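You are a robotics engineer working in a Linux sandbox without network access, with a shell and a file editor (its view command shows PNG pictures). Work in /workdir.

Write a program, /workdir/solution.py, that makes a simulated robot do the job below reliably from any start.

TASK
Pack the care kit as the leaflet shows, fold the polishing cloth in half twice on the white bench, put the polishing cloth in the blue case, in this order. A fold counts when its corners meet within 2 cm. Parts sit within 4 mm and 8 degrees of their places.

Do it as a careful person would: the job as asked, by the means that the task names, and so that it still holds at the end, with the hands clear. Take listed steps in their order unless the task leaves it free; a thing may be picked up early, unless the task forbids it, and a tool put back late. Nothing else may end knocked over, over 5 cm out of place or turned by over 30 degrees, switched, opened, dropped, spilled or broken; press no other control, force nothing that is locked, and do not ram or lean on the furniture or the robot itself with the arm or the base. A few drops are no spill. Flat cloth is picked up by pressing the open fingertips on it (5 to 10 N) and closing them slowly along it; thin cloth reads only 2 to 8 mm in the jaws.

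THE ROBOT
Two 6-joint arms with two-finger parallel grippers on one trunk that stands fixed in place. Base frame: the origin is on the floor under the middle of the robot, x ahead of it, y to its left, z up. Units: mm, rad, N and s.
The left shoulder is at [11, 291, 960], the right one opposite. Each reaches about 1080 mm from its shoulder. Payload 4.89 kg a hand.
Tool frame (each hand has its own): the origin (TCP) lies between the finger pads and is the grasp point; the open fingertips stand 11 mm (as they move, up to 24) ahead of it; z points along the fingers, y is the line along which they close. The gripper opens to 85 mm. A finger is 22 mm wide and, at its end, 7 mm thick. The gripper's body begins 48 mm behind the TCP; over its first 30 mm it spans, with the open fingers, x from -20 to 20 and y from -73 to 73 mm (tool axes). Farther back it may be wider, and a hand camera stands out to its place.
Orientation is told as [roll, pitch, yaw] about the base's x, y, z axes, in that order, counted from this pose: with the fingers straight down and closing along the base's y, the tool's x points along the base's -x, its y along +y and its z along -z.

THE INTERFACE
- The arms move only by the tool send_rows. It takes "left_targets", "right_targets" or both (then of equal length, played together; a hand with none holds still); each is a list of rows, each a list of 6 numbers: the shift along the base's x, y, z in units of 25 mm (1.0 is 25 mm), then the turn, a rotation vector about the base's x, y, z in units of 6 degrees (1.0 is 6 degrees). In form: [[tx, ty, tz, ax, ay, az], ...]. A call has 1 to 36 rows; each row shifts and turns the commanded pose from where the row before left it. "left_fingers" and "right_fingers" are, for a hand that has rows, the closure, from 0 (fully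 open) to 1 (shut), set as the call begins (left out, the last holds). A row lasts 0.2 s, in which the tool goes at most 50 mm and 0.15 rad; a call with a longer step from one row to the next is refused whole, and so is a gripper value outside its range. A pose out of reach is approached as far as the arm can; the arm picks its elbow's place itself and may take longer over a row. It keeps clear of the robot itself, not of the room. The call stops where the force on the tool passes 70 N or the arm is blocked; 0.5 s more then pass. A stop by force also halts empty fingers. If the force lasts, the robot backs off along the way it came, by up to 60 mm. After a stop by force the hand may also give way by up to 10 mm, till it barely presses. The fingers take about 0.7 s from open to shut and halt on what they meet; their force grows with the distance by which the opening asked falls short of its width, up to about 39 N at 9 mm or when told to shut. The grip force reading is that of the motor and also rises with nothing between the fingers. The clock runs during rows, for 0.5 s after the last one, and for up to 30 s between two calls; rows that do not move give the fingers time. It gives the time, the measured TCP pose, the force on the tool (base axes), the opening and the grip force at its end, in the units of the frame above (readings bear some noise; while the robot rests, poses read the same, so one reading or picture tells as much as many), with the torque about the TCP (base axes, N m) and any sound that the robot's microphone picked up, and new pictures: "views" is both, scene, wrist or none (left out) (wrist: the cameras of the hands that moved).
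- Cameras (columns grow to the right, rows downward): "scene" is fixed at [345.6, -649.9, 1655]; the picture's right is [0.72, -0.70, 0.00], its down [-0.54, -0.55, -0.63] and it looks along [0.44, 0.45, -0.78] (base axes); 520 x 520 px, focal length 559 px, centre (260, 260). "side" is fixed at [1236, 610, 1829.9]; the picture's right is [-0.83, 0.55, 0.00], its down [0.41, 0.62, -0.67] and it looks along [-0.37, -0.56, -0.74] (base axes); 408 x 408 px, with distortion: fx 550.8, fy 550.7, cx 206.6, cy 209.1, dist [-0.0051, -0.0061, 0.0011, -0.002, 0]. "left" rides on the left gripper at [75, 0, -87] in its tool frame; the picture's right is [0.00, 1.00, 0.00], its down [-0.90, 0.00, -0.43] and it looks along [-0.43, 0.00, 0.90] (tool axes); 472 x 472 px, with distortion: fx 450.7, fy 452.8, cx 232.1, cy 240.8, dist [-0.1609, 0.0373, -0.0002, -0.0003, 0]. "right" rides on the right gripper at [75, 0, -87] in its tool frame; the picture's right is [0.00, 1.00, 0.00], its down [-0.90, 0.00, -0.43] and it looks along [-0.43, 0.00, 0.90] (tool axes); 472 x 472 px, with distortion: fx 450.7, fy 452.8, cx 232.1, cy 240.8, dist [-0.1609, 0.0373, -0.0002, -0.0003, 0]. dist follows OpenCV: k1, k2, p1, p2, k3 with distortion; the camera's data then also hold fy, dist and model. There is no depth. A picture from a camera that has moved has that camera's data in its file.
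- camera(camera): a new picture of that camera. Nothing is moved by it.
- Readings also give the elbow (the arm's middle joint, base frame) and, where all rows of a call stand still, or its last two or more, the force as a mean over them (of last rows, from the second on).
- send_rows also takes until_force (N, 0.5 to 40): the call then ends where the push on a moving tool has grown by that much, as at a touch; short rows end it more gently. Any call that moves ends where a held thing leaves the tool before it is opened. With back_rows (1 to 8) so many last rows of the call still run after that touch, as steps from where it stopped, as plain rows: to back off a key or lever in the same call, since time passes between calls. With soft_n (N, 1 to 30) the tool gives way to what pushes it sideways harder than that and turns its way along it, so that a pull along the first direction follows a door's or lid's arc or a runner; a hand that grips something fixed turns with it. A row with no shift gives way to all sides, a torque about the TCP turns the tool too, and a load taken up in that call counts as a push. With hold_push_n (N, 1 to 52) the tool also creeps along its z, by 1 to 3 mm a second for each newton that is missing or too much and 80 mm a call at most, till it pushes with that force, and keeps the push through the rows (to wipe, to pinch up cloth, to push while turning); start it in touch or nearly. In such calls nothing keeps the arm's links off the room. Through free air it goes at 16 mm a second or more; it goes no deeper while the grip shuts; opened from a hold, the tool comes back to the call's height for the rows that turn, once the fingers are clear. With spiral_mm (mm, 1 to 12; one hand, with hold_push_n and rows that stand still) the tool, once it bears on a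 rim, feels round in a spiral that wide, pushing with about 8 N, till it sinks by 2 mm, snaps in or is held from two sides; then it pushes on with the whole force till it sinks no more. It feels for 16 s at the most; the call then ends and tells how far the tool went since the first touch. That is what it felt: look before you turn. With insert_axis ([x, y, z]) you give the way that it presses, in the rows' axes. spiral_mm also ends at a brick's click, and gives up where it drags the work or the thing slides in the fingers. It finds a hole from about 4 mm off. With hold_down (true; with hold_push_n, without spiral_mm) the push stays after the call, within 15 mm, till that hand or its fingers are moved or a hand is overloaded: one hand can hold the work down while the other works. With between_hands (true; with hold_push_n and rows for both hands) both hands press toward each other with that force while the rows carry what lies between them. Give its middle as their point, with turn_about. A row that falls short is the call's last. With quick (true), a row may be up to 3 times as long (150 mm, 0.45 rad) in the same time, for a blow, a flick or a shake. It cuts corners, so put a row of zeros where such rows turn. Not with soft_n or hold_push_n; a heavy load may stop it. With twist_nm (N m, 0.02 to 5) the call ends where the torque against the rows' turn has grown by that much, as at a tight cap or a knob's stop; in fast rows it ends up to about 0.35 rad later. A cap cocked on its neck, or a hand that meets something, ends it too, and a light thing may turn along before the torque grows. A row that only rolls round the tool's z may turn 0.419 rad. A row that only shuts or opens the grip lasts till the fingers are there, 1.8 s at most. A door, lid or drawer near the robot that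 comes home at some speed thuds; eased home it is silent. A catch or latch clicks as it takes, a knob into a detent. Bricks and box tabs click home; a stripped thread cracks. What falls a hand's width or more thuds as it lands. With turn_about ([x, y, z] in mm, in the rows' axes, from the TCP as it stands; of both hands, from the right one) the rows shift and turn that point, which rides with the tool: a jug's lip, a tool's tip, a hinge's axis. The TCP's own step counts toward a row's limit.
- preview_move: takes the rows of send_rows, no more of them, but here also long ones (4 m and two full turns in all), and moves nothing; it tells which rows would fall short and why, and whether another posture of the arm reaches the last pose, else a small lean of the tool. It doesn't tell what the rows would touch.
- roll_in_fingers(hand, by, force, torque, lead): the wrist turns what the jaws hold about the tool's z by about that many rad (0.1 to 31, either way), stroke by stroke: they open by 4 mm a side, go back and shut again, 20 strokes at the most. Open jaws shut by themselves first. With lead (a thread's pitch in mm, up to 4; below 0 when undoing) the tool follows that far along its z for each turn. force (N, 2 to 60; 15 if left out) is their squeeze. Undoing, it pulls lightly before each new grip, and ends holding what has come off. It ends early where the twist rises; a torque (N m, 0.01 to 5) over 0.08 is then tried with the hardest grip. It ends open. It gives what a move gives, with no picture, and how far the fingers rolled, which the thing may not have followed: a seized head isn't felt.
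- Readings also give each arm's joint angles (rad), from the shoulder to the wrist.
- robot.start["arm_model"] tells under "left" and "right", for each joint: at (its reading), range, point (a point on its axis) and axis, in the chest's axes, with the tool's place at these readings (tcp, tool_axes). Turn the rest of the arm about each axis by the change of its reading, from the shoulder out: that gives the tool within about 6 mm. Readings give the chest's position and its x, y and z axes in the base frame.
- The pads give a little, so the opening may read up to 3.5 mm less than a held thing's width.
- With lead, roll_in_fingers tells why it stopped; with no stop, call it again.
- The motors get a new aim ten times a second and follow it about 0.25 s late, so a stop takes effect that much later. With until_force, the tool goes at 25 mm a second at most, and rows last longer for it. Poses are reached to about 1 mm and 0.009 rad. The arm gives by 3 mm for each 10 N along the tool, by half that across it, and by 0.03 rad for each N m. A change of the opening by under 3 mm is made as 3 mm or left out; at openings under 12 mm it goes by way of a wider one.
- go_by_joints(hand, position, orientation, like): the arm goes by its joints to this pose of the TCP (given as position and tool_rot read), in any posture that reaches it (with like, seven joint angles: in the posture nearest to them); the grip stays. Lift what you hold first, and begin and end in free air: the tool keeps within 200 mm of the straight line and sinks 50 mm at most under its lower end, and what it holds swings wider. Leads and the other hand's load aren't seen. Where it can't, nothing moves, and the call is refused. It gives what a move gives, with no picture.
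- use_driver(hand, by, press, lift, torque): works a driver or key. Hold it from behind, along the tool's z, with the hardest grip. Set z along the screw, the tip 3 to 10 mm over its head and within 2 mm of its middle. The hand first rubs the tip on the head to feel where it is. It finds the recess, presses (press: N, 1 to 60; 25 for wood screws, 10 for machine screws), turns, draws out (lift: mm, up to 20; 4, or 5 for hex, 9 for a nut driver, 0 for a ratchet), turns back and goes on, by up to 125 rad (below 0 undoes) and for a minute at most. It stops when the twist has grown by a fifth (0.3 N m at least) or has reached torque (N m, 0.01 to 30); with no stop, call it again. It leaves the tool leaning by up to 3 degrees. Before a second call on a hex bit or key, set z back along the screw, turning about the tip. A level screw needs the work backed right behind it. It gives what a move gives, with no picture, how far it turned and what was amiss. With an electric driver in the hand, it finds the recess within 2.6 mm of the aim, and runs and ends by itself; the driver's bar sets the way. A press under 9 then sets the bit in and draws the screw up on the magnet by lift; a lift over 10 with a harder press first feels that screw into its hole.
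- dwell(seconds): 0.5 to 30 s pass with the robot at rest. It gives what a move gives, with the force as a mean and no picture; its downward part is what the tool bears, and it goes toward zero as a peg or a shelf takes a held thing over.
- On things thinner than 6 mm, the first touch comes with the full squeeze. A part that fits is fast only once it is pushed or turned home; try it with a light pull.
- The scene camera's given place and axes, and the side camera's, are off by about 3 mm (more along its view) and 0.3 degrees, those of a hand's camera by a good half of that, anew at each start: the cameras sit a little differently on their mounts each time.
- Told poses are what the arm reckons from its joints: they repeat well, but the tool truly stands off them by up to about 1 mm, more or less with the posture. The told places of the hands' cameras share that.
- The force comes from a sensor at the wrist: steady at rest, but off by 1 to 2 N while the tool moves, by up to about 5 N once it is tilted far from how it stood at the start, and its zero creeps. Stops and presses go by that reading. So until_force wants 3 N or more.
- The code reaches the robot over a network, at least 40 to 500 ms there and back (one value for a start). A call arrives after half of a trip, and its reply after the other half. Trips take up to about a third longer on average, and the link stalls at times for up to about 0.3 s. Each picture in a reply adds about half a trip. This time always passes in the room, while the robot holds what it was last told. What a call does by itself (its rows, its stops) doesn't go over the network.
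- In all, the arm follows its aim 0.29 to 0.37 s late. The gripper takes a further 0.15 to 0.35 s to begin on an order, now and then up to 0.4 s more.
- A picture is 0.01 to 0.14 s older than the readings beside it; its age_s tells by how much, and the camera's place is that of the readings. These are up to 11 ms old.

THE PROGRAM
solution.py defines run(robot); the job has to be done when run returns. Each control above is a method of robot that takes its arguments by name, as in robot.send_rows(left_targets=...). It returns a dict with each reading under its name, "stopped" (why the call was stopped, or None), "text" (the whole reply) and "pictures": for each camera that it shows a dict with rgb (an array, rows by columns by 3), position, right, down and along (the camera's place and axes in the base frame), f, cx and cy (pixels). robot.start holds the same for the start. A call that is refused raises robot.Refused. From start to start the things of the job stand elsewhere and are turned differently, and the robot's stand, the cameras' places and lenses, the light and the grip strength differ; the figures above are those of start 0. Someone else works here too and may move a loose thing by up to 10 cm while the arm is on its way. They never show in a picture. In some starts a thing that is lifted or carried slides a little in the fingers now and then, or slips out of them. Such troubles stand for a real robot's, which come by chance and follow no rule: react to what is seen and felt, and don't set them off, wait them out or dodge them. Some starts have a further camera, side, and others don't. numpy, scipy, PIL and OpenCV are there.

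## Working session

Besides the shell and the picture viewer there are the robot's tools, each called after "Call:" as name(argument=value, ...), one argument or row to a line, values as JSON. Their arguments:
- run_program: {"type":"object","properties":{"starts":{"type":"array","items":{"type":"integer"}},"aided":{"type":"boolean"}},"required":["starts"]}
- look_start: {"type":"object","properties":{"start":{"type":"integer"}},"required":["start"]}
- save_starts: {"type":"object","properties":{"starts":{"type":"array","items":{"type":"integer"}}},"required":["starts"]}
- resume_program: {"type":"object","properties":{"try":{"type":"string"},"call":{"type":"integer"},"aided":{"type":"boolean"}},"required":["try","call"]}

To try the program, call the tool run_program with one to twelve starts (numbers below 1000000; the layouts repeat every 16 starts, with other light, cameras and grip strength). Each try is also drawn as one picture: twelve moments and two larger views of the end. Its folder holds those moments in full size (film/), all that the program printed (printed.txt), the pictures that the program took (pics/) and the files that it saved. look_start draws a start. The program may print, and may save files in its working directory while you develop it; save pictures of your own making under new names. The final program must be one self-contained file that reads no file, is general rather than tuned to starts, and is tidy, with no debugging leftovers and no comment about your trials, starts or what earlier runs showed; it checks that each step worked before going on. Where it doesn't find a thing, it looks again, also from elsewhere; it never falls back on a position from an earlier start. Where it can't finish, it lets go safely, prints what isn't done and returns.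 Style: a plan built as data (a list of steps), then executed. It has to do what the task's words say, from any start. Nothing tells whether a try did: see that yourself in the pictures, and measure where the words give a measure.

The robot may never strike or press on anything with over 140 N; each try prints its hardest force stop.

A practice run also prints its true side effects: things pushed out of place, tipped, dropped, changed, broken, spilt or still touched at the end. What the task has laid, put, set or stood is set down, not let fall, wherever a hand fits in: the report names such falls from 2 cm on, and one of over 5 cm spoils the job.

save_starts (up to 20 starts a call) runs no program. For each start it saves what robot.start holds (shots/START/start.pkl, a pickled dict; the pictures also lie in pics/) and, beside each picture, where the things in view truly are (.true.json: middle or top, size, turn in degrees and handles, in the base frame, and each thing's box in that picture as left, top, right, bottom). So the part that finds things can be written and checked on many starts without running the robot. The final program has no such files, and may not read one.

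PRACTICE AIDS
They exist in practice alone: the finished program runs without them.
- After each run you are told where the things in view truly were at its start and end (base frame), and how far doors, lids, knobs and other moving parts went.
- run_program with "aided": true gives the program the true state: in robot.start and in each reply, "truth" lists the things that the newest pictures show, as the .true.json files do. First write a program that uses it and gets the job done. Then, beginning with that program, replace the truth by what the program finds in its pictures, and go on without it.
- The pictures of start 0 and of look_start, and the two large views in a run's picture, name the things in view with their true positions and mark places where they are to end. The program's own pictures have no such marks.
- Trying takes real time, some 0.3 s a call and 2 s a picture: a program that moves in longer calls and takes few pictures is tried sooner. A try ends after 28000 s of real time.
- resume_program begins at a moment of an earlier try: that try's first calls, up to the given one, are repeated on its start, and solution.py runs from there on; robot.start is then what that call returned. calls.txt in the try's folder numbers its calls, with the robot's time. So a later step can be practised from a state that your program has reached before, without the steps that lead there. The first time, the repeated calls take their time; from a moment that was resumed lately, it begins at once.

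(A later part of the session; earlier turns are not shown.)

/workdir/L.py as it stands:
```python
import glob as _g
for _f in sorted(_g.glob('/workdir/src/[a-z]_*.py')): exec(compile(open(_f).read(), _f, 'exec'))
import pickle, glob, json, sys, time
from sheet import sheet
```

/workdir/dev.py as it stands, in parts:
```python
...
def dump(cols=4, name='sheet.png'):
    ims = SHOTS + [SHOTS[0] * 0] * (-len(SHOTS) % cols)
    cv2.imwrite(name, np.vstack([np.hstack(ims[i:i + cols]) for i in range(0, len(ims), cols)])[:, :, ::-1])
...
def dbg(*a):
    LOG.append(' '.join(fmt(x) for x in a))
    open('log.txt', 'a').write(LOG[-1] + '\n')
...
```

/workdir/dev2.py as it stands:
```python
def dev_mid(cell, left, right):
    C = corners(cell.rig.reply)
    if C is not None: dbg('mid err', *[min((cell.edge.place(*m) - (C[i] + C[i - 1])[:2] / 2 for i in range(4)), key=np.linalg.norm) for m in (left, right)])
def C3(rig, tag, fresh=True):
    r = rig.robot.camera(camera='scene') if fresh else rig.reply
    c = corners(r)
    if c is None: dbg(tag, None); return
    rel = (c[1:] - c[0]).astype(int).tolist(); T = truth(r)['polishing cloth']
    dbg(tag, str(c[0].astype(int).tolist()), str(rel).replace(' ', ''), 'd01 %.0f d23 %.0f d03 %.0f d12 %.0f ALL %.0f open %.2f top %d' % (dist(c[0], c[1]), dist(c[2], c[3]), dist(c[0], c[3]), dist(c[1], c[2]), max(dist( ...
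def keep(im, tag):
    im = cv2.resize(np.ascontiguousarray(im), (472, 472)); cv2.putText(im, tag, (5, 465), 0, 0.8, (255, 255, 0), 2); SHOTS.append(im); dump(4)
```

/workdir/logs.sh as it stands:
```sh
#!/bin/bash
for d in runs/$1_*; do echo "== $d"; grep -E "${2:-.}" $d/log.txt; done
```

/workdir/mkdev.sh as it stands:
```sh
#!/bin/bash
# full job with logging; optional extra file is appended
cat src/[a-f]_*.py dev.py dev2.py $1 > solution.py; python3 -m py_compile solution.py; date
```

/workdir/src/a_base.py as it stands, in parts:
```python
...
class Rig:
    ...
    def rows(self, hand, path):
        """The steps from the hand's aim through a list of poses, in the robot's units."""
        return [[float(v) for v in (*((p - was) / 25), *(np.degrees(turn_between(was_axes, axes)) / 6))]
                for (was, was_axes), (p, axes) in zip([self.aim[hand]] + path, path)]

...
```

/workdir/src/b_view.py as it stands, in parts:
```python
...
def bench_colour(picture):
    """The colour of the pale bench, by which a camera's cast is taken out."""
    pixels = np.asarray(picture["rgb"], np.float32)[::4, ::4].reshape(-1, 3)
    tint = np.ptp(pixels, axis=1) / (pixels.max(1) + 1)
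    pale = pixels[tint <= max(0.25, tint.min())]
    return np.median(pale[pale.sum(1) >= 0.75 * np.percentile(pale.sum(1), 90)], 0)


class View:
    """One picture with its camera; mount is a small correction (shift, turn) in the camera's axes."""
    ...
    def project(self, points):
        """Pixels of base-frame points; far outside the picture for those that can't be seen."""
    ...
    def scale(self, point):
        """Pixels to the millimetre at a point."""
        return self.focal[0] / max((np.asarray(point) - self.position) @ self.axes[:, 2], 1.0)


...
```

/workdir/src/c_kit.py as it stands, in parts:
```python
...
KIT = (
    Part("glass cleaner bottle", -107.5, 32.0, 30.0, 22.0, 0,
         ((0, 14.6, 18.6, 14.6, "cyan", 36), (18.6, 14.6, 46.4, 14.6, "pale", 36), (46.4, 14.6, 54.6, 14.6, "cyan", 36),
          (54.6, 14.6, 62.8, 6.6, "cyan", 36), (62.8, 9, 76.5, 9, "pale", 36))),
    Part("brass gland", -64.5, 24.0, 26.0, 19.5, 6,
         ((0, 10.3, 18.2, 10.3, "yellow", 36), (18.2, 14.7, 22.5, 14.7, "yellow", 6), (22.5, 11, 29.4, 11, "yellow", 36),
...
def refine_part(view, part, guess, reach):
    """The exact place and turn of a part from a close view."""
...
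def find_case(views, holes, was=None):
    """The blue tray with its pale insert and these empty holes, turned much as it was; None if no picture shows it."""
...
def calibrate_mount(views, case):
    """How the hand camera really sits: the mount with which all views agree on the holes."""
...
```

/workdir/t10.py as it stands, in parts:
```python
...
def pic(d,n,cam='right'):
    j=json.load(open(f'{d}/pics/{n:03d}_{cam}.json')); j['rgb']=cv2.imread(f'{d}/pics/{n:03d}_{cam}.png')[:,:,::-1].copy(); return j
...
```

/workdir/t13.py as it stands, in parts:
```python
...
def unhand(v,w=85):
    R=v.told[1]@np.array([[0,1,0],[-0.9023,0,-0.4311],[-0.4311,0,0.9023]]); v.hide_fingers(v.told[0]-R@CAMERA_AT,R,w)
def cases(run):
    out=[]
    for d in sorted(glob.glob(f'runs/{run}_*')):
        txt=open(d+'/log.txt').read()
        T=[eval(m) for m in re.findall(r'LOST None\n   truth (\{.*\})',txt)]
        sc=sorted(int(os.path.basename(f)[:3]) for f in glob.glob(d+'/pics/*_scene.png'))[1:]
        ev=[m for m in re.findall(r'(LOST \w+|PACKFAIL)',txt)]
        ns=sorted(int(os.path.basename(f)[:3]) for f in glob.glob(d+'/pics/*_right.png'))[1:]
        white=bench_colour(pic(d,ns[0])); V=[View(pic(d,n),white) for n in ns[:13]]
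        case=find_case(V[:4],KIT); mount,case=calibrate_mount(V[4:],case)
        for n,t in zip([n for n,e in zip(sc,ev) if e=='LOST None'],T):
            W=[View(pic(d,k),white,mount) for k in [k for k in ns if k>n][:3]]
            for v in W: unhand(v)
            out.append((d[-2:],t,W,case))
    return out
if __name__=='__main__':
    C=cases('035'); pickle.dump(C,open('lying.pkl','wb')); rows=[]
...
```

Call:
run_program(
  starts=[110,111,112,113,114,115,116,117],
  aided=true,
)

```text
start 110: the program crashed; ended at 72 s after 44 calls; force stops 0; side effects: none; picture: runs/037_start110/film.png
truly, at the start (base frame, mm): care case middle [728.0, -372.0, 752.0], turned -16.0 degrees; glass cleaner bottle middle [675.0, -127.0, 778.0], turned 46.0 degrees; brass gland middle [524.0, -80.0, 759.0], turned 76.0 degrees; grease tub middle [621.0, -41.0, 758.0], turned -175.0 degrees; stopping plug middle [549.0, 19.0, 754.0], turned -9.0 degrees; drying capsule middle [913.0, -37.0, 761.0], turned -76.0 degrees; touch-up paint pot middle [861.0, -130.0, 758.0], turned -104.0 degrees; polishing cloth middle [749.0, 163.0, 741.0], its own corners [[564.0, 331.0, 741.0], [584.0, -11.0, 741.0], [925.0, 1.0, 741.0], [905.0, 344.0, 741.0]], 100% lying open; white bench top [857.0, 50.0, 740.0], turned -90.0 degrees; blue case top [719.0, -402.0, 744.0], turned -16.0 degrees
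truly, at the end (base frame, mm): care case middle [728.0, -372.0, 752.0], turned -16.0 degrees; glass cleaner bottle middle [649.0, -258.0, 773.0], turned 160.0 degrees; brass gland middle [524.0, -80.0, 759.0], turned 76.0 degrees; grease tub middle [621.0, -41.0, 758.0], turned -175.0 degrees; stopping plug middle [549.0, 19.0, 754.0], turned -9.0 degrees; drying capsule middle [913.0, -37.0, 761.0], turned -76.0 degrees; touch-up paint pot middle [861.0, -130.0, 758.0], turned -104.0 degrees; polishing cloth middle [749.0, 163.0, 741.0], its own corners [[564.0, 331.0, 741.0], [584.0, -11.0, 741.0], [925.0, 1.0, 741.0], [905.0, 344.0, 741.0]], 100% lying open; white bench top [857.0, 50.0, 740.0], turned -90.0 degrees; blue case top [719.0, -402.0, 744.0], turned -16.0 degrees
Traceback (most recent call last):
  File "solution.py", line 1578, in run
    step(cell, *arguments)
    ~~~~^^^^^^^^^^^^^^^^^^
  File "solution.py", line 1669, in pack
    try: _pack(cell, part); dbg('PACKED', part.name, cell.rig.reply['time_s'] - t0)
         ~~~~~^^^^^^^^^^^^
  File "solution.py", line 1141, in pack
    sighting = approach_part(cell, part)
  File "solution.py", line 1660, in approach_part
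    s = _approach(cell, part); t = truth(cell.rig.reply).get(part.name)
  File "solution.py", line 971, in approach_part
    found = refine_part(view, part, guess, 25.0)
  File "solution.py", line 549, in refine_part
    return max((fit_part(view, part, resting(part, middle, best.level, turn(angle * UP) @ best.axes), 5.0)
  File "solution.py", line 549, in <genexpr>
    return max((fit_part(view, part, resting(part, middle, best.level, turn(angle * UP) @ best.axes), 5.0)
                                     ~~~~~~~^^^^^^^^^^^^^^^^^^^^^^^^^^^^^^^^^^^^^^^^^^^^^^^^^^^^^^^^
  File "solution.py", line 451, in resting
    middle = at(xy, level + (part.height if axes[2, 2] > 0.9 else part.width) / 2)
                    ~~~~~~^~~~~~~~~~~~~~~~~~~~~~~~~~~~~~~~~~~~~~~~~~~~~~~~~~~~~~~
TypeError: unsupported operand type(s) for +: 'NoneType' and 'float'

start 111: the program crashed; ended at 85 s after 45 calls; force stops 0; side effects: none; picture: runs/037_start111/film.png
truly, at the start (base frame, mm): care case middle [654.0, -444.0, 752.0], turned 87.0 degrees; glass cleaner bottle middle [677.0, -207.0, 778.0], turned -46.0 degrees; brass gland middle [416.0, -237.0, 759.0], turned -67.0 degrees; grease tub middle [556.0, -254.0, 758.0], turned -23.0 degrees; stopping plug middle [490.0, -138.0, 754.0], turned -103.0 degrees; drying capsule middle [468.0, -261.0, 761.0], turned -65.0 degrees; touch-up paint pot middle [451.0, -45.0, 758.0], turned 17.0 degrees; polishing cloth middle [652.0, 76.0, 741.0], its own corners [[460.0, 237.0, 741.0], [494.0, -105.0, 741.0], [835.0, -78.0, 741.0], [801.0, 264.0, 741.0]], 100% lying open; white bench top [757.0, -50.0, 740.0], turned -90.0 degrees; blue case top [685.0, -445.0, 744.0], turned 87.0 degrees
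truly, at the end (base frame, mm): care case middle [654.0, -444.0, 752.0], turned 87.0 degrees; glass cleaner bottle middle [677.0, -220.0, 755.0], turned 162.0 degrees; brass gland middle [416.0, -237.0, 759.0], turned -67.0 degrees; grease tub middle [556.0, -254.0, 758.0], turned -23.0 degrees; stopping plug middle [490.0, -138.0, 754.0], turned -103.0 degrees; drying capsule middle [468.0, -261.0, 761.0], turned -65.0 degrees; touch-up paint pot middle [451.0, -45.0, 758.0], turned 17.0 degrees; polishing cloth middle [652.0, 76.0, 741.0], its own corners [[460.0, 237.0, 741.0], [494.0, -105.0, 741.0], [835.0, -78.0, 741.0], [801.0, 264.0, 741.0]], 100% lying open; white bench top [757.0, -50.0, 740.0], turned -90.0 degrees; blue case top [685.0, -445.0, 744.0], turned 87.0 degrees; leaflet middle [999.0, -151.0, 873.0], turned -90.0 degrees
Traceback (most recent call last):
  File "solution.py", line 1578, in run
    step(cell, *arguments)
    ~~~~^^^^^^^^^^^^^^^^^^
  File "solution.py", line 1669, in pack
    try: _pack(cell, part); dbg('PACKED', part.name, cell.rig.reply['time_s'] - t0)
         ~~~~~^^^^^^^^^^^^
  File "solution.py", line 1141, in pack
    sighting = approach_part(cell, part)
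  File "solution.py", line 1660, in approach_part
    s = _approach(cell, part); t = truth(cell.rig.reply).get(part.name)
  File "solution.py", line 971, in approach_part
    found = refine_part(view, part, guess, 25.0)
  File "solution.py", line 549, in refine_part
    return max((fit_part(view, part, resting(part, middle, best.level, turn(angle * UP) @ best.axes), 5.0)
  File "solution.py", line 549, in <genexpr>
    return max((fit_part(view, part, resting(part, middle, best.level, turn(angle * UP) @ best.axes), 5.0)
                                     ~~~~~~~^^^^^^^^^^^^^^^^^^^^^^^^^^^^^^^^^^^^^^^^^^^^^^^^^^^^^^^^
  File "solution.py", line 451, in resting
    middle = at(xy, level + (part.height if axes[2, 2] > 0.9 else part.width) / 2)
                    ~~~~~~^~~~~~~~~~~~~~~~~~~~~~~~~~~~~~~~~~~~~~~~~~~~~~~~~~~~~~~
TypeError: unsupported operand type(s) for +: 'NoneType' and 'float'

start 112: the program crashed; ended at 106 s after 64 calls; force stops 0; side effects: none; picture: runs/037_start112/film.png
truly, at the start (base frame, mm): care case middle [815.0, -401.0, 752.0], turned -85.0 degrees; glass cleaner bottle middle [970.0, -164.0, 778.0], turned -120.0 degrees; brass gland middle [699.0, -196.0, 759.0], turned -137.0 degrees; grease tub middle [870.0, -186.0, 758.0], turned 66.0 degrees; stopping plug middle [612.0, -363.0, 754.0], turned 4.0 degrees; drying capsule middle [622.0, -228.0, 761.0], turned 98.0 degrees; touch-up paint pot middle [768.0, -155.0, 758.0], turned 46.0 degrees; polishing cloth middle [798.0, 104.0, 741.0], its own corners [[606.0, 265.0, 741.0], [640.0, -77.0, 741.0], [980.0, -50.0, 741.0], [947.0, 291.0, 741.0]], 100% lying open; white bench top [907.0, -50.0, 740.0], turned -90.0 degrees; blue case top [784.0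, -404.0, 744.0], turned -85.0 degrees
truly, at the end (base frame, mm): care case middle [815.0, -401.0, 752.0], turned -85.0 degrees; glass cleaner bottle middle [918.0, -285.0, 782.0], turned -85.0 degrees; brass gland middle [716.0, -204.0, 753.0], turned -26.0 degrees; grease tub middle [870.0, -186.0, 758.0], turned 66.0 degrees; stopping plug middle [612.0, -363.0, 754.0], turned 4.0 degrees; drying capsule middle [622.0, -228.0, 761.0], turned 98.0 degrees; touch-up paint pot middle [768.0, -155.0, 758.0], turned 46.0 degrees; polishing cloth middle [798.0, 104.0, 741.0], its own corners [[606.0, 265.0, 741.0], [640.0, -77.0, 741.0], [980.0, -50.0, 741.0], [947.0, 291.0, 741.0]], 100% lying open; white bench top [907.0, -50.0, 740.0], turned -90.0 degrees; blue case top [784.0, -404.0, 744.0], turned -85.0 degrees
Traceback (most recent call last):
  File "solution.py", line 1578, in run
    step(cell, *arguments)
    ~~~~^^^^^^^^^^^^^^^^^^
  File "solution.py", line 1669, in pack
    try: _pack(cell, part); dbg('PACKED', part.name, cell.rig.reply['time_s'] - t0)
         ~~~~~^^^^^^^^^^^^
  File "solution.py", line 1141, in pack
    sighting = approach_part(cell, part)
  File "solution.py", line 1660, in approach_part
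    s = _approach(cell, part); t = truth(cell.rig.reply).get(part.name)
  File "solution.py", line 971, in approach_part
    found = refine_part(view, part, guess, 25.0)
  File "solution.py", line 549, in refine_part
    return max((fit_part(view, part, resting(part, middle, best.level, turn(angle * UP) @ best.axes), 5.0)
  File "solution.py", line 549, in <genexpr>
    return max((fit_part(view, part, resting(part, middle, best.level, turn(angle * UP) @ best.axes), 5.0)
                                     ~~~~~~~^^^^^^^^^^^^^^^^^^^^^^^^^^^^^^^^^^^^^^^^^^^^^^^^^^^^^^^^
  File "solution.py", line 451, in resting
    middle = at(xy, level + (part.height if axes[2, 2] > 0.9 else part.width) / 2)
                    ~~~~~~^~~~~~~~~~~~~~~~~~~~~~~~~~~~~~~~~~~~~~~~~~~~~~~~~~~~~~~
TypeError: unsupported operand type(s) for +: 'NoneType' and 'float'

start 113: the program crashed; ended at 73 s after 45 calls; force stops 0; side effects: none; picture: runs/037_start113/film.png
truly, at the start (base frame, mm): care case middle [697.0, -425.0, 752.0], turned -22.0 degrees; glass cleaner bottle middle [867.0, -116.0, 778.0], turned -82.0 degrees; brass gland middle [492.0, -12.0, 759.0], turned 122.0 degrees; grease tub middle [801.0, -184.0, 758.0], turned -148.0 degrees; stopping plug middle [649.0, -151.0, 754.0], turned -33.0 degrees; drying capsule middle [492.0, -87.0, 761.0], turned 12.0 degrees; touch-up paint pot middle [497.0, -166.0, 758.0], turned 34.0 degrees; polishing cloth middle [690.0, 109.0, 741.0], its own corners [[504.0, 276.0, 741.0], [526.0, -67.0, 741.0], [867.0, -51.0, 741.0], [845.0, 291.0, 741.0]], 100% lying open; white bench top [807.0, 0.0, 740.0], turned -90.0 degrees; blue case top [685.0, -453.0, 744.0], turned -22.0 degrees
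truly, at the end (base frame, mm): care case middle [697.0, -425.0, 752.0], turned -22.0 degrees; glass cleaner bottle middle [857.0, -110.0, 755.0], turned -179.0 degrees; brass gland middle [492.0, -12.0, 759.0], turned 122.0 degrees; grease tub middle [801.0, -184.0, 758.0], turned -148.0 degrees; stopping plug middle [649.0, -151.0, 754.0], turned -33.0 degrees; drying capsule middle [492.0, -87.0, 761.0], turned 12.0 degrees; touch-up paint pot middle [497.0, -166.0, 758.0], turned 34.0 degrees; polishing cloth middle [690.0, 109.0, 741.0], its own corners [[504.0, 276.0, 741.0], [526.0, -67.0, 741.0], [867.0, -51.0, 741.0], [845.0, 291.0, 741.0]], 100% lying open; white bench top [807.0, 0.0, 740.0], turned -90.0 degrees; blue case top [685.0, -453.0, 744.0], turned -22.0 degrees; leaflet middle [1029.0, -92.0, 873.0], turned -95.0 degrees
Traceback (most recent call last):
  File "solution.py", line 1578, in run
    step(cell, *arguments)
    ~~~~^^^^^^^^^^^^^^^^^^
  File "solution.py", line 1669, in pack
    try: _pack(cell, part); dbg('PACKED', part.name, cell.rig.reply['time_s'] - t0)
         ~~~~~^^^^^^^^^^^^
  File "solution.py", line 1141, in pack
    sighting = approach_part(cell, part)
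  File "solution.py", line 1660, in approach_part
    s = _approach(cell, part); t = truth(cell.rig.reply).get(part.name)
  File "solution.py", line 971, in approach_part
    found = refine_part(view, part, guess, 25.0)
  File "solution.py", line 549, in refine_part
    return max((fit_part(view, part, resting(part, middle, best.level, turn(angle * UP) @ best.axes), 5.0)
  File "solution.py", line 549, in <genexpr>
    return max((fit_part(view, part, resting(part, middle, best.level, turn(angle * UP) @ best.axes), 5.0)
                                     ~~~~~~~^^^^^^^^^^^^^^^^^^^^^^^^^^^^^^^^^^^^^^^^^^^^^^^^^^^^^^^^
  File "solution.py", line 451, in resting
    middle = at(xy, level + (part.height if axes[2, 2] > 0.9 else part.width) / 2)
                    ~~~~~~^~~~~~~~~~~~~~~~~~~~~~~~~~~~~~~~~~~~~~~~~~~~~~~~~~~~~~~
TypeError: unsupported operand type(s) for +: 'NoneType' and 'float'

start 114: the program crashed; ended at 113 s after 64 calls; force stops 0; side effects: none; picture: runs/037_start114/film.png
truly, at the start (base frame, mm): care case middle [700.0, -385.0, 752.0], turned 85.0 degrees; glass cleaner bottle middle [508.0, -124.0, 778.0], turned -10.0 degrees; brass gland middle [578.0, -185.0, 759.0], turned -127.0 degrees; grease tub middle [732.0, -196.0, 758.0], turned 38.0 degrees; stopping plug middle [501.0, -244.0, 754.0], turned 58.0 degrees; drying capsule middle [671.0, -187.0, 761.0], turned 70.0 degrees; touch-up paint pot middle [767.0, -131.0, 758.0], turned -59.0 degrees; polishing cloth middle [673.0, 155.0, 741.0], its own corners [[532.0, 362.0, 741.0], [471.0, 24.0, 741.0], [806.0, -43.0, 741.0], [867.0, 295.0, 741.0]], 100% lying open; white bench top [807.0, 0.0, 740.0], turned -90.0 degrees; blue case top [731.0, -387.0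, 744.0], turned 85.0 degrees
truly, at the end (base frame, mm): care case middle [700.0, -385.0, 752.0], turned 85.0 degrees; glass cleaner bottle middle [578.0, -482.0, 782.0], turned -45.0 degrees; brass gland middle [587.0, -392.0, 763.0], turned 13.0 degrees; grease tub middle [732.0, -196.0, 758.0], turned 38.0 degrees; stopping plug middle [501.0, -244.0, 754.0], turned 58.0 degrees; drying capsule middle [671.0, -187.0, 761.0], turned 70.0 degrees; touch-up paint pot middle [767.0, -131.0, 758.0], turned -59.0 degrees; polishing cloth middle [673.0, 155.0, 741.0], its own corners [[532.0, 362.0, 741.0], [471.0, 24.0, 741.0], [806.0, -43.0, 741.0], [867.0, 295.0, 741.0]], 100% lying open; white bench top [807.0, 0.0, 740.0], turned -90.0 degrees; blue case top [731.0, -387.0, 744.0], turned 85.0 degrees
Traceback (most recent call last):
  File "solution.py", line 1578, in run
    step(cell, *arguments)
    ~~~~^^^^^^^^^^^^^^^^^^
  File "solution.py", line 1669, in pack
    try: _pack(cell, part); dbg('PACKED', part.name, cell.rig.reply['time_s'] - t0)
         ~~~~~^^^^^^^^^^^^
  File "solution.py", line 1141, in pack
    sighting = approach_part(cell, part)
  File "solution.py", line 1660, in approach_part
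    s = _approach(cell, part); t = truth(cell.rig.reply).get(part.name)
  File "solution.py", line 971, in approach_part
    found = refine_part(view, part, guess, 25.0)
  File "solution.py", line 549, in refine_part
    return max((fit_part(view, part, resting(part, middle, best.level, turn(angle * UP) @ best.axes), 5.0)
  File "solution.py", line 549, in <genexpr>
    return max((fit_part(view, part, resting(part, middle, best.level, turn(angle * UP) @ best.axes), 5.0)
                                     ~~~~~~~^^^^^^^^^^^^^^^^^^^^^^^^^^^^^^^^^^^^^^^^^^^^^^^^^^^^^^^^
  File "solution.py", line 451, in resting
    middle = at(xy, level + (part.height if axes[2, 2] > 0.9 else part.width) / 2)
                    ~~~~~~^~~~~~~~~~~~~~~~~~~~~~~~~~~~~~~~~~~~~~~~~~~~~~~~~~~~~~~
TypeError: unsupported operand type(s) for +: 'NoneType' and 'float'

start 115: the program crashed; ended at 85 s after 49 calls; force stops 0; side effects: none; picture: runs/037_start115/film.png
truly, at the start (base frame, mm): care case middle [620.0, -248.0, 752.0], turned -96.0 degrees; glass cleaner bottle middle [788.0, -36.0, 778.0], turned -177.0 degrees; brass gland middle [409.0, -29.0, 759.0], turned 172.0 degrees; grease tub middle [500.0, -20.0, 758.0], turned -145.0 degrees; stopping plug middle [607.0, -20.0, 754.0], turned -3.0 degrees; drying capsule middle [714.0, 9.0, 761.0], turned 92.0 degrees; touch-up paint pot middle [683.0, -54.0, 758.0], turned -74.0 degrees; polishing cloth middle [621.0, 279.0, 741.0], its own corners [[446.0, 458.0, 741.0], [446.0, 115.0, 741.0], [787.0, 107.0, 741.0], [788.0, 451.0, 741.0]], 100% lying open; white bench top [757.0, 100.0, 740.0], turned -90.0 degrees; blue case top [590.0, -244.0, 744.0], turned -96.0 degrees
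truly, at the end (base frame, mm): care case middle [620.0, -248.0, 752.0], turned -96.0 degrees; glass cleaner bottle middle [826.0, -44.0, 755.0], turned 37.0 degrees; brass gland middle [409.0, -29.0, 759.0], turned 172.0 degrees; grease tub middle [500.0, -20.0, 758.0], turned -145.0 degrees; stopping plug middle [607.0, -20.0, 754.0], turned -3.0 degrees; drying capsule middle [714.0, 9.0, 761.0], turned 92.0 degrees; touch-up paint pot middle [683.0, -54.0, 758.0], turned -74.0 degrees; polishing cloth middle [621.0, 279.0, 741.0], its own corners [[446.0, 458.0, 741.0], [446.0, 115.0, 741.0], [787.0, 107.0, 741.0], [788.0, 451.0, 741.0]], 100% lying open; white bench top [757.0, 100.0, 740.0], turned -90.0 degrees; blue case top [590.0, -244.0, 744.0], turned -96.0 degrees; leaflet middle [982.0, 39.0, 873.0], turned -91.0 degrees
Traceback (most recent call last):
  File "solution.py", line 1578, in run
    step(cell, *arguments)
    ~~~~^^^^^^^^^^^^^^^^^^
  File "solution.py", line 1669, in pack
    try: _pack(cell, part); dbg('PACKED', part.name, cell.rig.reply['time_s'] - t0)
         ~~~~~^^^^^^^^^^^^
  File "solution.py", line 1141, in pack
    sighting = approach_part(cell, part)
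  File "solution.py", line 1660, in approach_part
    s = _approach(cell, part); t = truth(cell.rig.reply).get(part.name)
  File "solution.py", line 971, in approach_part
    found = refine_part(view, part, guess, 25.0)
  File "solution.py", line 549, in refine_part
    return max((fit_part(view, part, resting(part, middle, best.level, turn(angle * UP) @ best.axes), 5.0)
  File "solution.py", line 549, in <genexpr>
    return max((fit_part(view, part, resting(part, middle, best.level, turn(angle * UP) @ best.axes), 5.0)
                                     ~~~~~~~^^^^^^^^^^^^^^^^^^^^^^^^^^^^^^^^^^^^^^^^^^^^^^^^^^^^^^^^
  File "solution.py", line 451, in resting
    middle = at(xy, level + (part.height if axes[2, 2] > 0.9 else part.width) / 2)
                    ~~~~~~^~~~~~~~~~~~~~~~~~~~~~~~~~~~~~~~~~~~~~~~~~~~~~~~~~~~~~~
TypeError: unsupported operand type(s) for +: 'NoneType' and 'float'

start 116: the program crashed; ended at 283 s after 143 calls; force stops 0; side effects: none; picture: runs/037_start116/film.png
truly, at the start (base frame, mm): care case middle [771.0, -457.0, 752.0], turned -157.0 degrees; glass cleaner bottle middle [796.0, -159.0, 778.0], turned 46.0 degrees; brass gland middle [953.0, -210.0, 759.0], turned -60.0 degrees; grease tub middle [892.0, -194.0, 758.0], turned -55.0 degrees; stopping plug middle [663.0, -172.0, 754.0], turned -176.0 degrees; drying capsule middle [667.0, -226.0, 761.0], turned 141.0 degrees; touch-up paint pot middle [809.0, -236.0, 758.0], turned 78.0 degrees; polishing cloth middle [768.0, 102.0, 741.0], its own corners [[569.0, 254.0, 741.0], [618.0, -86.0, 741.0], [957.0, -44.0, 741.0], [908.0, 296.0, 741.0]], 100% lying open; white bench top [907.0, -50.0, 740.0], turned -90.0 degrees; blue case top [759.0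, -429.0, 744.0], turned -157.0 degrees
truly, at the end (base frame, mm): care case middle [771.0, -457.0, 752.0], turned -157.0 degrees; glass cleaner bottle middle [913.0, -518.0, 782.0], turned -25.0 degrees; brass gland middle [875.0, -533.0, 763.0], turned -37.0 degrees; grease tub middle [834.0, -549.0, 768.0], turned 164.0 degrees; stopping plug middle [663.0, -172.0, 754.0], turned -176.0 degrees; drying capsule middle [667.0, -226.0, 761.0], turned 141.0 degrees; touch-up paint pot middle [809.0, -236.0, 758.0], turned 78.0 degrees; polishing cloth middle [768.0, 102.0, 741.0], its own corners [[569.0, 254.0, 741.0], [618.0, -86.0, 741.0], [957.0, -44.0, 741.0], [908.0, 296.0, 741.0]], 100% lying open; white bench top [907.0, -50.0, 740.0], turned -90.0 degrees; blue case top [759.0, -429.0, 744.0], turned -157.0 degrees; box of glass cleaner middle [1185.0, -665.0, 785.0], turned -89.0 degrees
Traceback (most recent call last):
  File "solution.py", line 1578, in run
    step(cell, *arguments)
    ~~~~^^^^^^^^^^^^^^^^^^
  File "solution.py", line 1669, in pack
    try: _pack(cell, part); dbg('PACKED', part.name, cell.rig.reply['time_s'] - t0)
         ~~~~~^^^^^^^^^^^^
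  File "solution.py", line 1141, in pack
    sighting = approach_part(cell, part)
  File "solution.py", line 1660, in approach_part
    s = _approach(cell, part); t = truth(cell.rig.reply).get(part.name)
  File "solution.py", line 971, in approach_part
    found = refine_part(view, part, guess, 25.0)
  File "solution.py", line 549, in refine_part
    return max((fit_part(view, part, resting(part, middle, best.level, turn(angle * UP) @ best.axes), 5.0)
  File "solution.py", line 549, in <genexpr>
    return max((fit_part(view, part, resting(part, middle, best.level, turn(angle * UP) @ best.axes), 5.0)
                                     ~~~~~~~^^^^^^^^^^^^^^^^^^^^^^^^^^^^^^^^^^^^^^^^^^^^^^^^^^^^^^^^
  File "solution.py", line 451, in resting
    middle = at(xy, level + (part.height if axes[2, 2] > 0.9 else part.width) / 2)
                    ~~~~~~^~~~~~~~~~~~~~~~~~~~~~~~~~~~~~~~~~~~~~~~~~~~~~~~~~~~~~~
TypeError: unsupported operand type(s) for +: 'NoneType' and 'float'

start 117: the program crashed; ended at 217 s after 107 calls; force stops 0; side effects: none; picture: runs/037_start117/film.png
truly, at the start (base frame, mm): care case middle [730.0, -358.0, 752.0], turned 28.0 degrees; glass cleaner bottle middle [884.0, -10.0, 778.0], turned -70.0 degrees; brass gland middle [593.0, -16.0, 759.0], turned 21.0 degrees; grease tub middle [903.0, -93.0, 758.0], turned 141.0 degrees; stopping plug middle [598.0, -73.0, 754.0], turned -85.0 degrees; drying capsule middle [718.0, -105.0, 761.0], turned -62.0 degrees; touch-up paint pot middle [793.0, -41.0, 758.0], turned -95.0 degrees; polishing cloth middle [728.0, 262.0, 741.0], its own corners [[524.0, 407.0, 741.0], [585.0, 69.0, 741.0], [922.0, 122.0, 741.0], [862.0, 460.0, 741.0]], 100% lying open; white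 bench top [857.0, 100.0, 740.0], turned -90.0 degrees; blue case top [745.0, -385.0, 744.0], turned 28.0 degrees
truly, at the end (base frame, mm): care case middle [730.0, -358.0, 752.0], turned 28.0 degrees; glass cleaner bottle middle [583.0, -308.0, 782.0], turned 165.0 degrees; brass gland middle [610.0, -187.0, 753.0], turned -67.0 degrees; grease tub middle [903.0, -93.0, 758.0], turned 141.0 degrees; stopping plug middle [598.0, -73.0, 754.0], turned -85.0 degrees; drying capsule middle [718.0, -105.0, 761.0], turned -62.0 degrees; touch-up paint pot middle [793.0, -41.0, 758.0], turned -95.0 degrees; polishing cloth middle [728.0, 262.0, 741.0], its own corners [[524.0, 407.0, 741.0], [585.0, 69.0, 741.0], [922.0, 122.0, 741.0], [862.0, 460.0, 741.0]], 100% lying open; white bench top [857.0, 100.0, 740.0], turned -90.0 degrees; blue case top [745.0, -385.0, 744.0], turned 28.0 degrees
Traceback (most recent call last):
  File "solution.py", line 1578, in run
    step(cell, *arguments)
    ~~~~^^^^^^^^^^^^^^^^^^
  File "solution.py", line 1669, in pack
    try: _pack(cell, part); dbg('PACKED', part.name, cell.rig.reply['time_s'] - t0)
         ~~~~~^^^^^^^^^^^^
  File "solution.py", line 1141, in pack
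    sighting = approach_part(cell, part)
  File "solution.py", line 1660, in approach_part
    s = _approach(cell, part); t = truth(cell.rig.reply).get(part.name)
  File "solution.py", line 971, in approach_part
    found = refine_part(view, part, guess, 25.0)
  File "solution.py", line 549, in refine_part
    return max((fit_part(view, part, resting(part, middle, best.level, turn(angle * UP) @ best.axes), 5.0)
  File "solution.py", line 549, in <genexpr>
    return max((fit_part(view, part, resting(part, middle, best.level, turn(angle * UP) @ best.axes), 5.0)
                                     ~~~~~~~^^^^^^^^^^^^^^^^^^^^^^^^^^^^^^^^^^^^^^^^^^^^^^^^^^^^^^^^
  File "solution.py", line 451, in resting
    middle = at(xy, level + (part.height if axes[2, 2] > 0.9 else part.width) / 2)
                    ~~~~~~^~~~~~~~~~~~~~~~~~~~~~~~~~~~~~~~~~~~~~~~~~~~~~~~~~~~~~~
TypeError: unsupported operand type(s) for +: 'NoneType' and 'float'
```

```bash
cd /workdir && python3 - <<'E'
p='src/d_pack.py'; s=open(p).read()
s=s.replace('''            found = refine_part(view, part, guess, 25.0)
            dbg('close', part.name, found.foot, found.upright, found.score)  # dev
            if not (guess.upright and guess.score > 0 and found.score > 0.7):
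''','''            found = guess.upright and guess.score > 0 and refine_part(view, part, guess, 25.0)
            dbg('close', part.name, found and (found.foot, found.score))  # dev
            if not (found and found.score > 0.7):
''')
open(p,'w').write(s)
E
./mkdev.sh e26.py
```

```text
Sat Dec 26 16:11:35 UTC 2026
```

Call:
run_program(
  starts=[110,116],
  aided=true,
)

```text
start 110: the program ran to its end; ended at 786 s after 380 calls; force stops 0; side effects: ck bottle on the floor; picture: runs/038_start110/film.png
truly, at the start (base frame, mm): care case middle [728.0, -372.0, 752.0], turned -16.0 degrees; glass cleaner bottle middle [675.0, -127.0, 778.0], turned 46.0 degrees; brass gland middle [524.0, -80.0, 759.0], turned 76.0 degrees; grease tub middle [621.0, -41.0, 758.0], turned -175.0 degrees; stopping plug middle [549.0, 19.0, 754.0], turned -9.0 degrees; drying capsule middle [913.0, -37.0, 761.0], turned -76.0 degrees; touch-up paint pot middle [861.0, -130.0, 758.0], turned -104.0 degrees; polishing cloth middle [749.0, 163.0, 741.0], its own corners [[564.0, 331.0, 741.0], [584.0, -11.0, 741.0], [925.0, 1.0, 741.0], [905.0, 344.0, 741.0]], 100% lying open; white bench top [857.0, 50.0, 740.0], turned -90.0 degrees; blue case top [719.0, -402.0, 744.0], turned -16.0 degrees
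truly, at the end (base frame, mm): care case middle [728.0, -372.0, 752.0], turned -16.0 degrees; glass cleaner bottle middle [337.0, -263.0, 15.0], turned 49.0 degrees; brass gland middle [688.0, -225.0, 771.0], turned 166.0 degrees; grease tub middle [739.0, -259.0, 762.0], turned -15.0 degrees; stopping plug middle [780.0, -272.0, 758.0], turned -76.0 degrees; drying capsule middle [820.0, -284.0, 765.0], turned -63.0 degrees; touch-up paint pot middle [866.0, -295.0, 766.0], turned 89.0 degrees; polishing cloth middle [749.0, 163.0, 741.0], its own corners [[564.0, 331.0, 741.0], [584.0, -11.0, 741.0], [925.0, 1.0, 741.0], [905.0, 344.0, 741.0]], 100% lying open; white bench top [857.0, 50.0, 740.0], turned -90.0 degrees; blue case top [719.0, -402.0, 744.0], turned -16.0 degrees
The kit is packed, and the folded cloth is in the case.

start 116: the program ran to its end; ended at 1065 s after 506 calls; force stops 0; side effects: none; picture: runs/038_start116/film.png
truly, at the start (base frame, mm): care case middle [771.0, -457.0, 752.0], turned -157.0 degrees; glass cleaner bottle middle [796.0, -159.0, 778.0], turned 46.0 degrees; brass gland middle [953.0, -210.0, 759.0], turned -60.0 degrees; grease tub middle [892.0, -194.0, 758.0], turned -55.0 degrees; stopping plug middle [663.0, -172.0, 754.0], turned -176.0 degrees; drying capsule middle [667.0, -226.0, 761.0], turned 141.0 degrees; touch-up paint pot middle [809.0, -236.0, 758.0], turned 78.0 degrees; polishing cloth middle [768.0, 102.0, 741.0], its own corners [[569.0, 254.0, 741.0], [618.0, -86.0, 741.0], [957.0, -44.0, 741.0], [908.0, 296.0, 741.0]], 100% lying open; white bench top [907.0, -50.0, 740.0], turned -90.0 degrees; blue case top [759.0, -429.0, 744.0], turned -157.0 degrees
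truly, at the end (base frame, mm): care case middle [771.0, -457.0, 752.0], turned -157.0 degrees; glass cleaner bottle middle [914.0, -519.0, 782.0], turned 87.0 degrees; brass gland middle [874.0, -536.0, 763.0], turned -37.0 degrees; grease tub middle [838.0, -550.0, 768.0], turned 167.0 degrees; stopping plug middle [796.0, -569.0, 758.0], turned -157.0 degrees; drying capsule middle [667.0, -226.0, 761.0], turned 141.0 degrees; touch-up paint pot middle [754.0, -586.0, 772.0], turned 159.0 degrees; polishing cloth middle [768.0, 102.0, 741.0], its own corners [[569.0, 254.0, 741.0], [618.0, -86.0, 741.0], [957.0, -44.0, 741.0], [908.0, 296.0, 741.0]], 100% lying open; white bench top [907.0, -50.0, 740.0], turned -90.0 degrees; blue case top [759.0, -429.0, 744.0], turned -157.0 degrees
The kit is packed, and the folded cloth is in the case.
```

```bash
cd /workdir && ./logs.sh 038 'DROP|truth|LYING|PACK|places|seats|touch|aside|width|again|spiral' | cut -c1-170
```

```text
== runs/038_start110
best touch-up paint pot 1 [860.4 -133.0 740.0] 0.90
glass cleaner bottle [675.8 -127.1 740.0] 0.85 [[0.00 -0.00 0.00] 0.26] 48.0 turned_seats
width -0.50 37.9 [0.60 0.00 1.00]
DROP glass cleaner bottle [0.80 0.48 1.27] 820.0
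   truth glass cleaner bottle [[343.0 -257.0 17.0] tilt 96 local [-294.3 -109.2]]
best touch-up paint pot 1 [861.6 -130.0 740.0] 0.90
best touch-up paint pot 1 [861.6 -130.0 740.0] 0.90
best touch-up paint pot 1 [861.5 -130.1 740.0] 0.90
best touch-up paint pot 1 [861.5 -130.1 740.0] 0.90
best touch-up paint pot 1 [861.3 -129.9 740.0] 0.90
best touch-up paint pot 1 [861.3 -129.9 740.0] 0.90
best touch-up paint pot 1 [861.3 -130.2 740.0] 0.91
best touch-up paint pot 1 [861.3 -130.2 740.0] 0.91
best touch-up paint pot 1 [861.8 -130.0 740.0] 0.91
best touch-up paint pot 1 [861.8 -130.0 740.0] 0.91
PACKFAIL the glass cleaner bottle was not found
   truth glass cleaner bottle [[337.0 -263.0 15.0] tilt 90 local [-298.4 -116.6]]
brass gland [524.6 -80.2 740.0] 0.79 [[0.00 -0.00 0.00] 0.81] 44.0 turned_seats
width -0.10 37.7 [0.50 0.00 -0.20]
DROP brass gland [1.00 0.63 0.15] 835.0
   truth brass gland [[688.0 -225.0 771.0] tilt 90 local [-15.2 18.5]]
again [708.2 -230.3 773.0] False 0.58
   LYING False [1.32 -0.21 2.00] 165.0 0.58 true tilt 90 level 760.0
PACKFAIL the brass gland is out of reach
   truth brass gland [[688.0 -225.0 771.0] tilt 90 local [-15.2 18.5]]
grease tub [621.4 -40.8 740.0] 0.84 [[0.00 -0.00 0.00] -0.44] 54.0 turned_seats
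width 0.00 37.7 [0.40 0.20 0.50]
PACKED grease tub 30.7
stopping plug [548.8 19.0 740.0] 0.88 [[0.00 -0.00 0.00] 0.36] 41.0 turned_seats
width 0.30 37.6 [0.40 0.00 -0.10]
DROP stopping plug [0.10 0.56 -2.74] 790.0
   truth stopping plug [[561.0 -4.00 752.0] tilt 90 local [-285.2 194.9]]
again [553.3 -17.0 751.5] False 0.86
   LYING False [0.39 -0.53 -0.50] 57.0 0.86 true tilt 90 level 740.0
stopping plug [553.3 -17.0 751.5] 0.86 [[-0.55 0.36 0.00] -2.15] 41.0 standing_places
width 3.90 37.3 [1.30 0.80 -0.20]
aside [-3.10 -0.12 -0.46] stopped in row 14 (right hand): the force on the tool changed by as much as was asked; the commanded pose now lies on the row's line, as far alo
again [715.9 -402.3 744.0] True 0.69
stopping plug [715.9 -402.3 744.0] 0.69 [[0.00 -0.00 0.00] -0.53] 41.0 turned_seats
width 0.30 37.3 [0.10 -0.20 -0.20]
PACKED stopping plug 128.3
drying capsule [913.9 -36.9 740.0] 0.82 [[0.06 -0.23 0.00] 0.26] 44.0 turned_seats
width -0.10 37.4 [0.10 -0.80 0.70]
PACKED drying capsule 29.7
close touch-up paint pot [[860.8 -129.8 740.0] 0.91]
touch-up paint pot [860.8 -129.8 740.0] 0.91 [[0.00 -0.00 0.00] 0.26] 47.5 turned_seats
width 0.00 38.3 [0.30 -0.70 1.90]
DROP touch-up paint pot [0.93 0.55 2.36] 823.0
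   truth touch-up paint pot [[866.0 -295.0 766.0] tilt 47 local [3.26 1.37]]
close touch-up paint pot False
best touch-up paint pot 1 None 0.45
best touch-up paint pot 24 None 0.45
best touch-up paint pot 1 None 0.45
best touch-up paint pot 24 None 0.45
best touch-up paint pot 1 None 0.45
best touch-up paint pot 24 None 0.45
best touch-up paint pot 1 None 0.45
best touch-up paint pot 24 None 0.45
best touch-up paint pot 1 None 0.45
best touch-up paint pot 24 None 0.45
best touch-up paint pot 1 None 0.45
best touch-up paint pot 24 None 0.45
best touch-up paint pot 1 None 0.45
best touch-up paint pot 24 None 0.45
best touch-up paint pot 1 None 0.45
best touch-up paint pot 24 None 0.45
best touch-up paint pot 1 None 0.45
best touch-up paint pot 24 None 0.45
best touch-up paint pot 1 None 0.45
best touch-up paint pot 24 None 0.45
best touch-up paint pot 1 None 0.45
best touch-up paint pot 24 None 0.45
PACKFAIL the touch-up paint pot was not found
   truth touch-up paint pot [[866.0 -295.0 766.0] tilt 47 local [3.26 1.37]]
== runs/038_start116
best touch-up paint pot 1 [807.2 -237.8 740.0] 0.90
glass cleaner bottle [795.8 -159.4 740.0] 0.83 [[0.00 -0.00 0.00] 0.26] 48.0 turned_seats
width -0.40 39.3 [0.30 0.10 1.10]
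DROP glass cleaner bottle [0.40 0.52 2.84] 799.0
aside [1.16 2.84 20.8] stopped in row 6 (right hand): the force on the tool changed by as much as was asked; the commanded pose now lies on the row's line, as far along a
again [760.4 -433.7 759.0] False 0.84
   LYING False [0.28 -0.32 0.00] 153.0 0.84 true tilt 90 level 744.0
glass cleaner bottle [760.4 -433.7 759.0] 0.84 [[-0.14 -0.27 0.00] -0.47] 48.0 standing_places
width 0.00 38.9 [0.20 -0.70 0.90]
aside [-0.46 0.43 -0.78] stopped in row 14 (right hand): the force on the tool changed by as much as was asked; the commanded pose now lies on the row's line, as far alon
again [757.2 -429.5 744.0] True 0.80
glass cleaner bottle [757.2 -429.5 744.0] 0.80 [[0.00 -0.00 0.00] -0.26] 48.0 turned_seats
width -0.90 38.7 [0.00 0.30 0.40]
PACKED glass cleaner bottle 135.9
again [953.2 -211.4 740.0] True 0.67
brass gland [953.2 -211.4 740.0] 0.67 [[-0.06 -0.10 0.00] -0.51] 44.0 turned_seats
width 0.00 39.0 [0.20 -1.00 1.00]
spiral -0.68
PACKED brass gland 51.9
grease tub [891.1 -194.9 740.0] 0.83 [[0.00 -0.00 0.00] 1.64] 54.0 turned_seats
again [800.4 -169.2 740.0] True 0.82
grease tub [800.4 -169.2 740.0] 0.82 [[0.00 -0.00 0.00] 1.68] 54.0 turned_seats
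width 0.00 39.3 [0.40 -0.30 0.60]
DROP grease tub [1.00 0.65 -1.15] 817.0
   truth grease tub [[838.0 -550.0 768.0] tilt 58 local [-4.30 -0.43]]
again [829.9 -533.6 760.0] True 0.34
best touch-up paint pot 1 [809.2 -236.4 740.0] 0.90
best touch-up paint pot 1 [809.2 -236.4 740.0] 0.90
again [829.6 -533.7 760.0] True 0.35
best touch-up paint pot 1 [809.1 -236.3 740.0] 0.89
best touch-up paint pot 1 [809.1 -236.3 740.0] 0.89
again [829.8 -533.5 760.0] True 0.34
best touch-up paint pot 1 [809.1 -236.2 740.0] 0.90
best touch-up paint pot 1 [809.1 -236.2 740.0] 0.90
again [829.5 -533.6 760.0] True 0.33
best touch-up paint pot 1 [809.4 -237.0 740.0] 0.89
best touch-up paint pot 1 [809.4 -237.0 740.0] 0.89
again [829.8 -533.6 760.0] True 0.35
best touch-up paint pot 1 [809.8 -236.9 740.0] 0.89
best touch-up paint pot 1 [809.8 -236.9 740.0] 0.89
PACKFAIL the grease tub was not found
   truth grease tub [[838.0 -550.0 768.0] tilt 58 local [-4.30 -0.43]]
stopping plug [662.4 -173.3 740.0] 0.84 [[0.00 -0.00 0.00] 0.61] 41.0 turned_seats
width 0.20 39.1 [0.40 -0.20 0.90]
PACKED stopping plug 31.5
again [666.6 -227.2 740.0] True 0.35
best touch-up paint pot 1 [809.5 -237.3 740.0] 0.89
again [666.5 -227.0 740.0] True 0.34
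best touch-up paint pot 1 [809.9 -237.2 740.0] 0.89
again [666.4 -227.2 740.0] True 0.34
best touch-up paint pot 1 [809.6 -237.3 740.0] 0.89
again [666.6 -226.9 740.0] True 0.36
best touch-up paint pot 1 [808.9 -236.3 740.0] 0.89
again [666.3 -227.1 740.0] True 0.35
best touch-up paint pot 1 [809.7 -237.1 740.0] 0.89
PACKFAIL the drying capsule was not found
   truth drying capsule [[667.0 -226.0 761.0] tilt 0 local [-61.8 -365.7]]
close touch-up paint pot [[809.3 -236.7 740.0] 0.90]
touch-up paint pot [809.3 -236.7 740.0] 0.90 [[0.00 -0.00 0.00] -1.05] 47.5 turned_seats
width 0.10 38.8 [0.60 -0.40 0.60]
DROP touch-up paint pot [1.00 0.57 0.30] 835.0
   truth touch-up paint pot [[754.0 -586.0 772.0] tilt 42 local [-41.9 -0.68]]
close touch-up paint pot False
best touch-up paint pot 1 None 0.45
best touch-up paint pot 24 None 0.45
best touch-up paint pot 1 None 0.45
best touch-up paint pot 24 None 0.45
best touch-up paint pot 1 None 0.45
best touch-up paint pot 24 [878.5 268.2 754.8] 0.47
close touch-up paint pot False
best touch-up paint pot 1 None 0.45
best touch-up paint pot 24 None 0.45
best touch-up paint pot 1 None 0.45
best touch-up paint pot 24 None 0.45
best touch-up paint pot 1 None 0.45
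best touch-up paint pot 24 None 0.45
best touch-up paint pot 1 None 0.45
best touch-up paint pot 24 None 0.45
best touch-up paint pot 1 None 0.45
best touch-up paint pot 24 [878.3 268.2 754.8] 0.47
close touch-up paint pot False
best touch-up paint pot 1 None 0.45
best touch-up paint pot 24 None 0.45
best touch-up paint pot 1 None 0.45
best touch-up paint pot 24 None 0.45
best touch-up paint pot 1 None 0.45
best touch-up paint pot 24 [878.2 268.1 754.8] 0.46
close touch-up paint pot False
best touch-up paint pot 1 None 0.45
best touch-up paint pot 24 None 0.45
best touch-up paint pot 1 None 0.45
best touch-up paint pot 24 None 0.45
best touch-up paint pot 1 None 0.45
best touch-up paint pot 24 None 0.45
PACKFAIL the touch-up paint pot was not found
   truth touch-up paint pot [[754.0 -586.0 772.0] tilt 42 local [-41.9 -0.68]]
```

```bash
cd /workdir && grep -n "capsule" runs/038_start116/log.txt | sed -n 1,200p | grep -E "close" | head -3; cat > t20.py <<'E'
from t13 import *
# collects, for every dropped part of an e26 run, the three views after the drop
def cases2(run):
    out=[]
    for d in sorted(glob.glob(f'runs/{run}_*')):
        txt=open(d+'/log.txt').read()
        ev=re.findall(r'(LOST \w+|PACKFAIL).*\n   truth (\D+) (?:\[\[(.*?)\] tilt (\d+)|None)',txt)
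        sc=sorted(int(os.path.basename(f)[:3]) for f in glob.glob(d+'/pics/*_scene.png'))[1:]
        ns=sorted(int(os.path.basename(f)[:3]) for f in glob.glob(d+'/pics/*_right.png'))[1:]
        white=bench_colour(pic(d,ns[0])); V=[View(pic(d,n),white) for n in ns[:13]]
        case=find_case(V[:4],KIT); mount,case=calibrate_mount(V[4:],case)
        for n,(e,name,c,tilt) in zip(sc,ev):
            if e=='PACKFAIL' or not c: continue
            W=[View(pic(d,k),white,mount) for k in [k for k in ns if k>n+1][:5]]
            W=[v for v in W if v.position[2]>930][:3]
            for v in W: unhand(v)
            out.append((d[-3:],dict(name=name,centre=[float(x) for x in c.split()],tilt=int(tilt)),W,case))
    return out
if __name__=='__main__':
    C=[c for r in sys.argv[1:] for c in cases2(r) if c[1]['centre'][2]>700]; pickle.dump(C,open('tilted.pkl','wb')); rows=[]
    for s,t,W,case in C:
        print(s,t)
        ims=[]
        for v in W:
            c=np.array(t['centre']); u=v.project(c); k=2.2/v.scale(c)
            im=cv2.warpAffine(np.uint8(np.clip(v.rgb*190,0,255)),np.array([[k,0,100-u[0]*k],[0,k,100-u[1]*k]]),(200,200),flags=cv2.INTER_CUBIC)[::-1,::-1].copy()
            cv2.putText(im,s,(2,12),0,0.45,(255,0,255),1); ims.append(im)
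        rows.append(np.hstack(ims))
    while len(rows)%2: rows.append(rows[0]*0)
    cv2.imwrite('v/a.png',np.vstack([np.hstack(rows[i:i+2]) for i in range(0,len(rows),2)])[:,:,::-1])
E
python3 t20.py 038; ls -d runs/*start52; grep -n -A3 LOST runs/033_start52/log.txt | cut -c1-250
```

```text
162:close drying capsule [[667.2 -226.9 740.0] 0.70]
168:close drying capsule [[667.2 -226.9 740.0] 0.66]
174:close drying capsule [[666.9 -227.1 740.0] 0.66]
110 {'name': 'brass gland', 'centre': [688.0, -225.0, 771.0], 'tilt': 90}
110 {'name': 'stopping plug', 'centre': [561.0, -4.0, 752.0], 'tilt': 90}
110 {'name': 'touch-up paint pot', 'centre': [866.0, -295.0, 766.0], 'tilt': 47}
116 {'name': 'grease tub', 'centre': [838.0, -550.0, 768.0], 'tilt': 58}
116 {'name': 'touch-up paint pot', 'centre': [754.0, -586.0, 772.0], 'tilt': 42}
runs/035_start52grep: runs/033_start52/log.txt: No such file or directory
```

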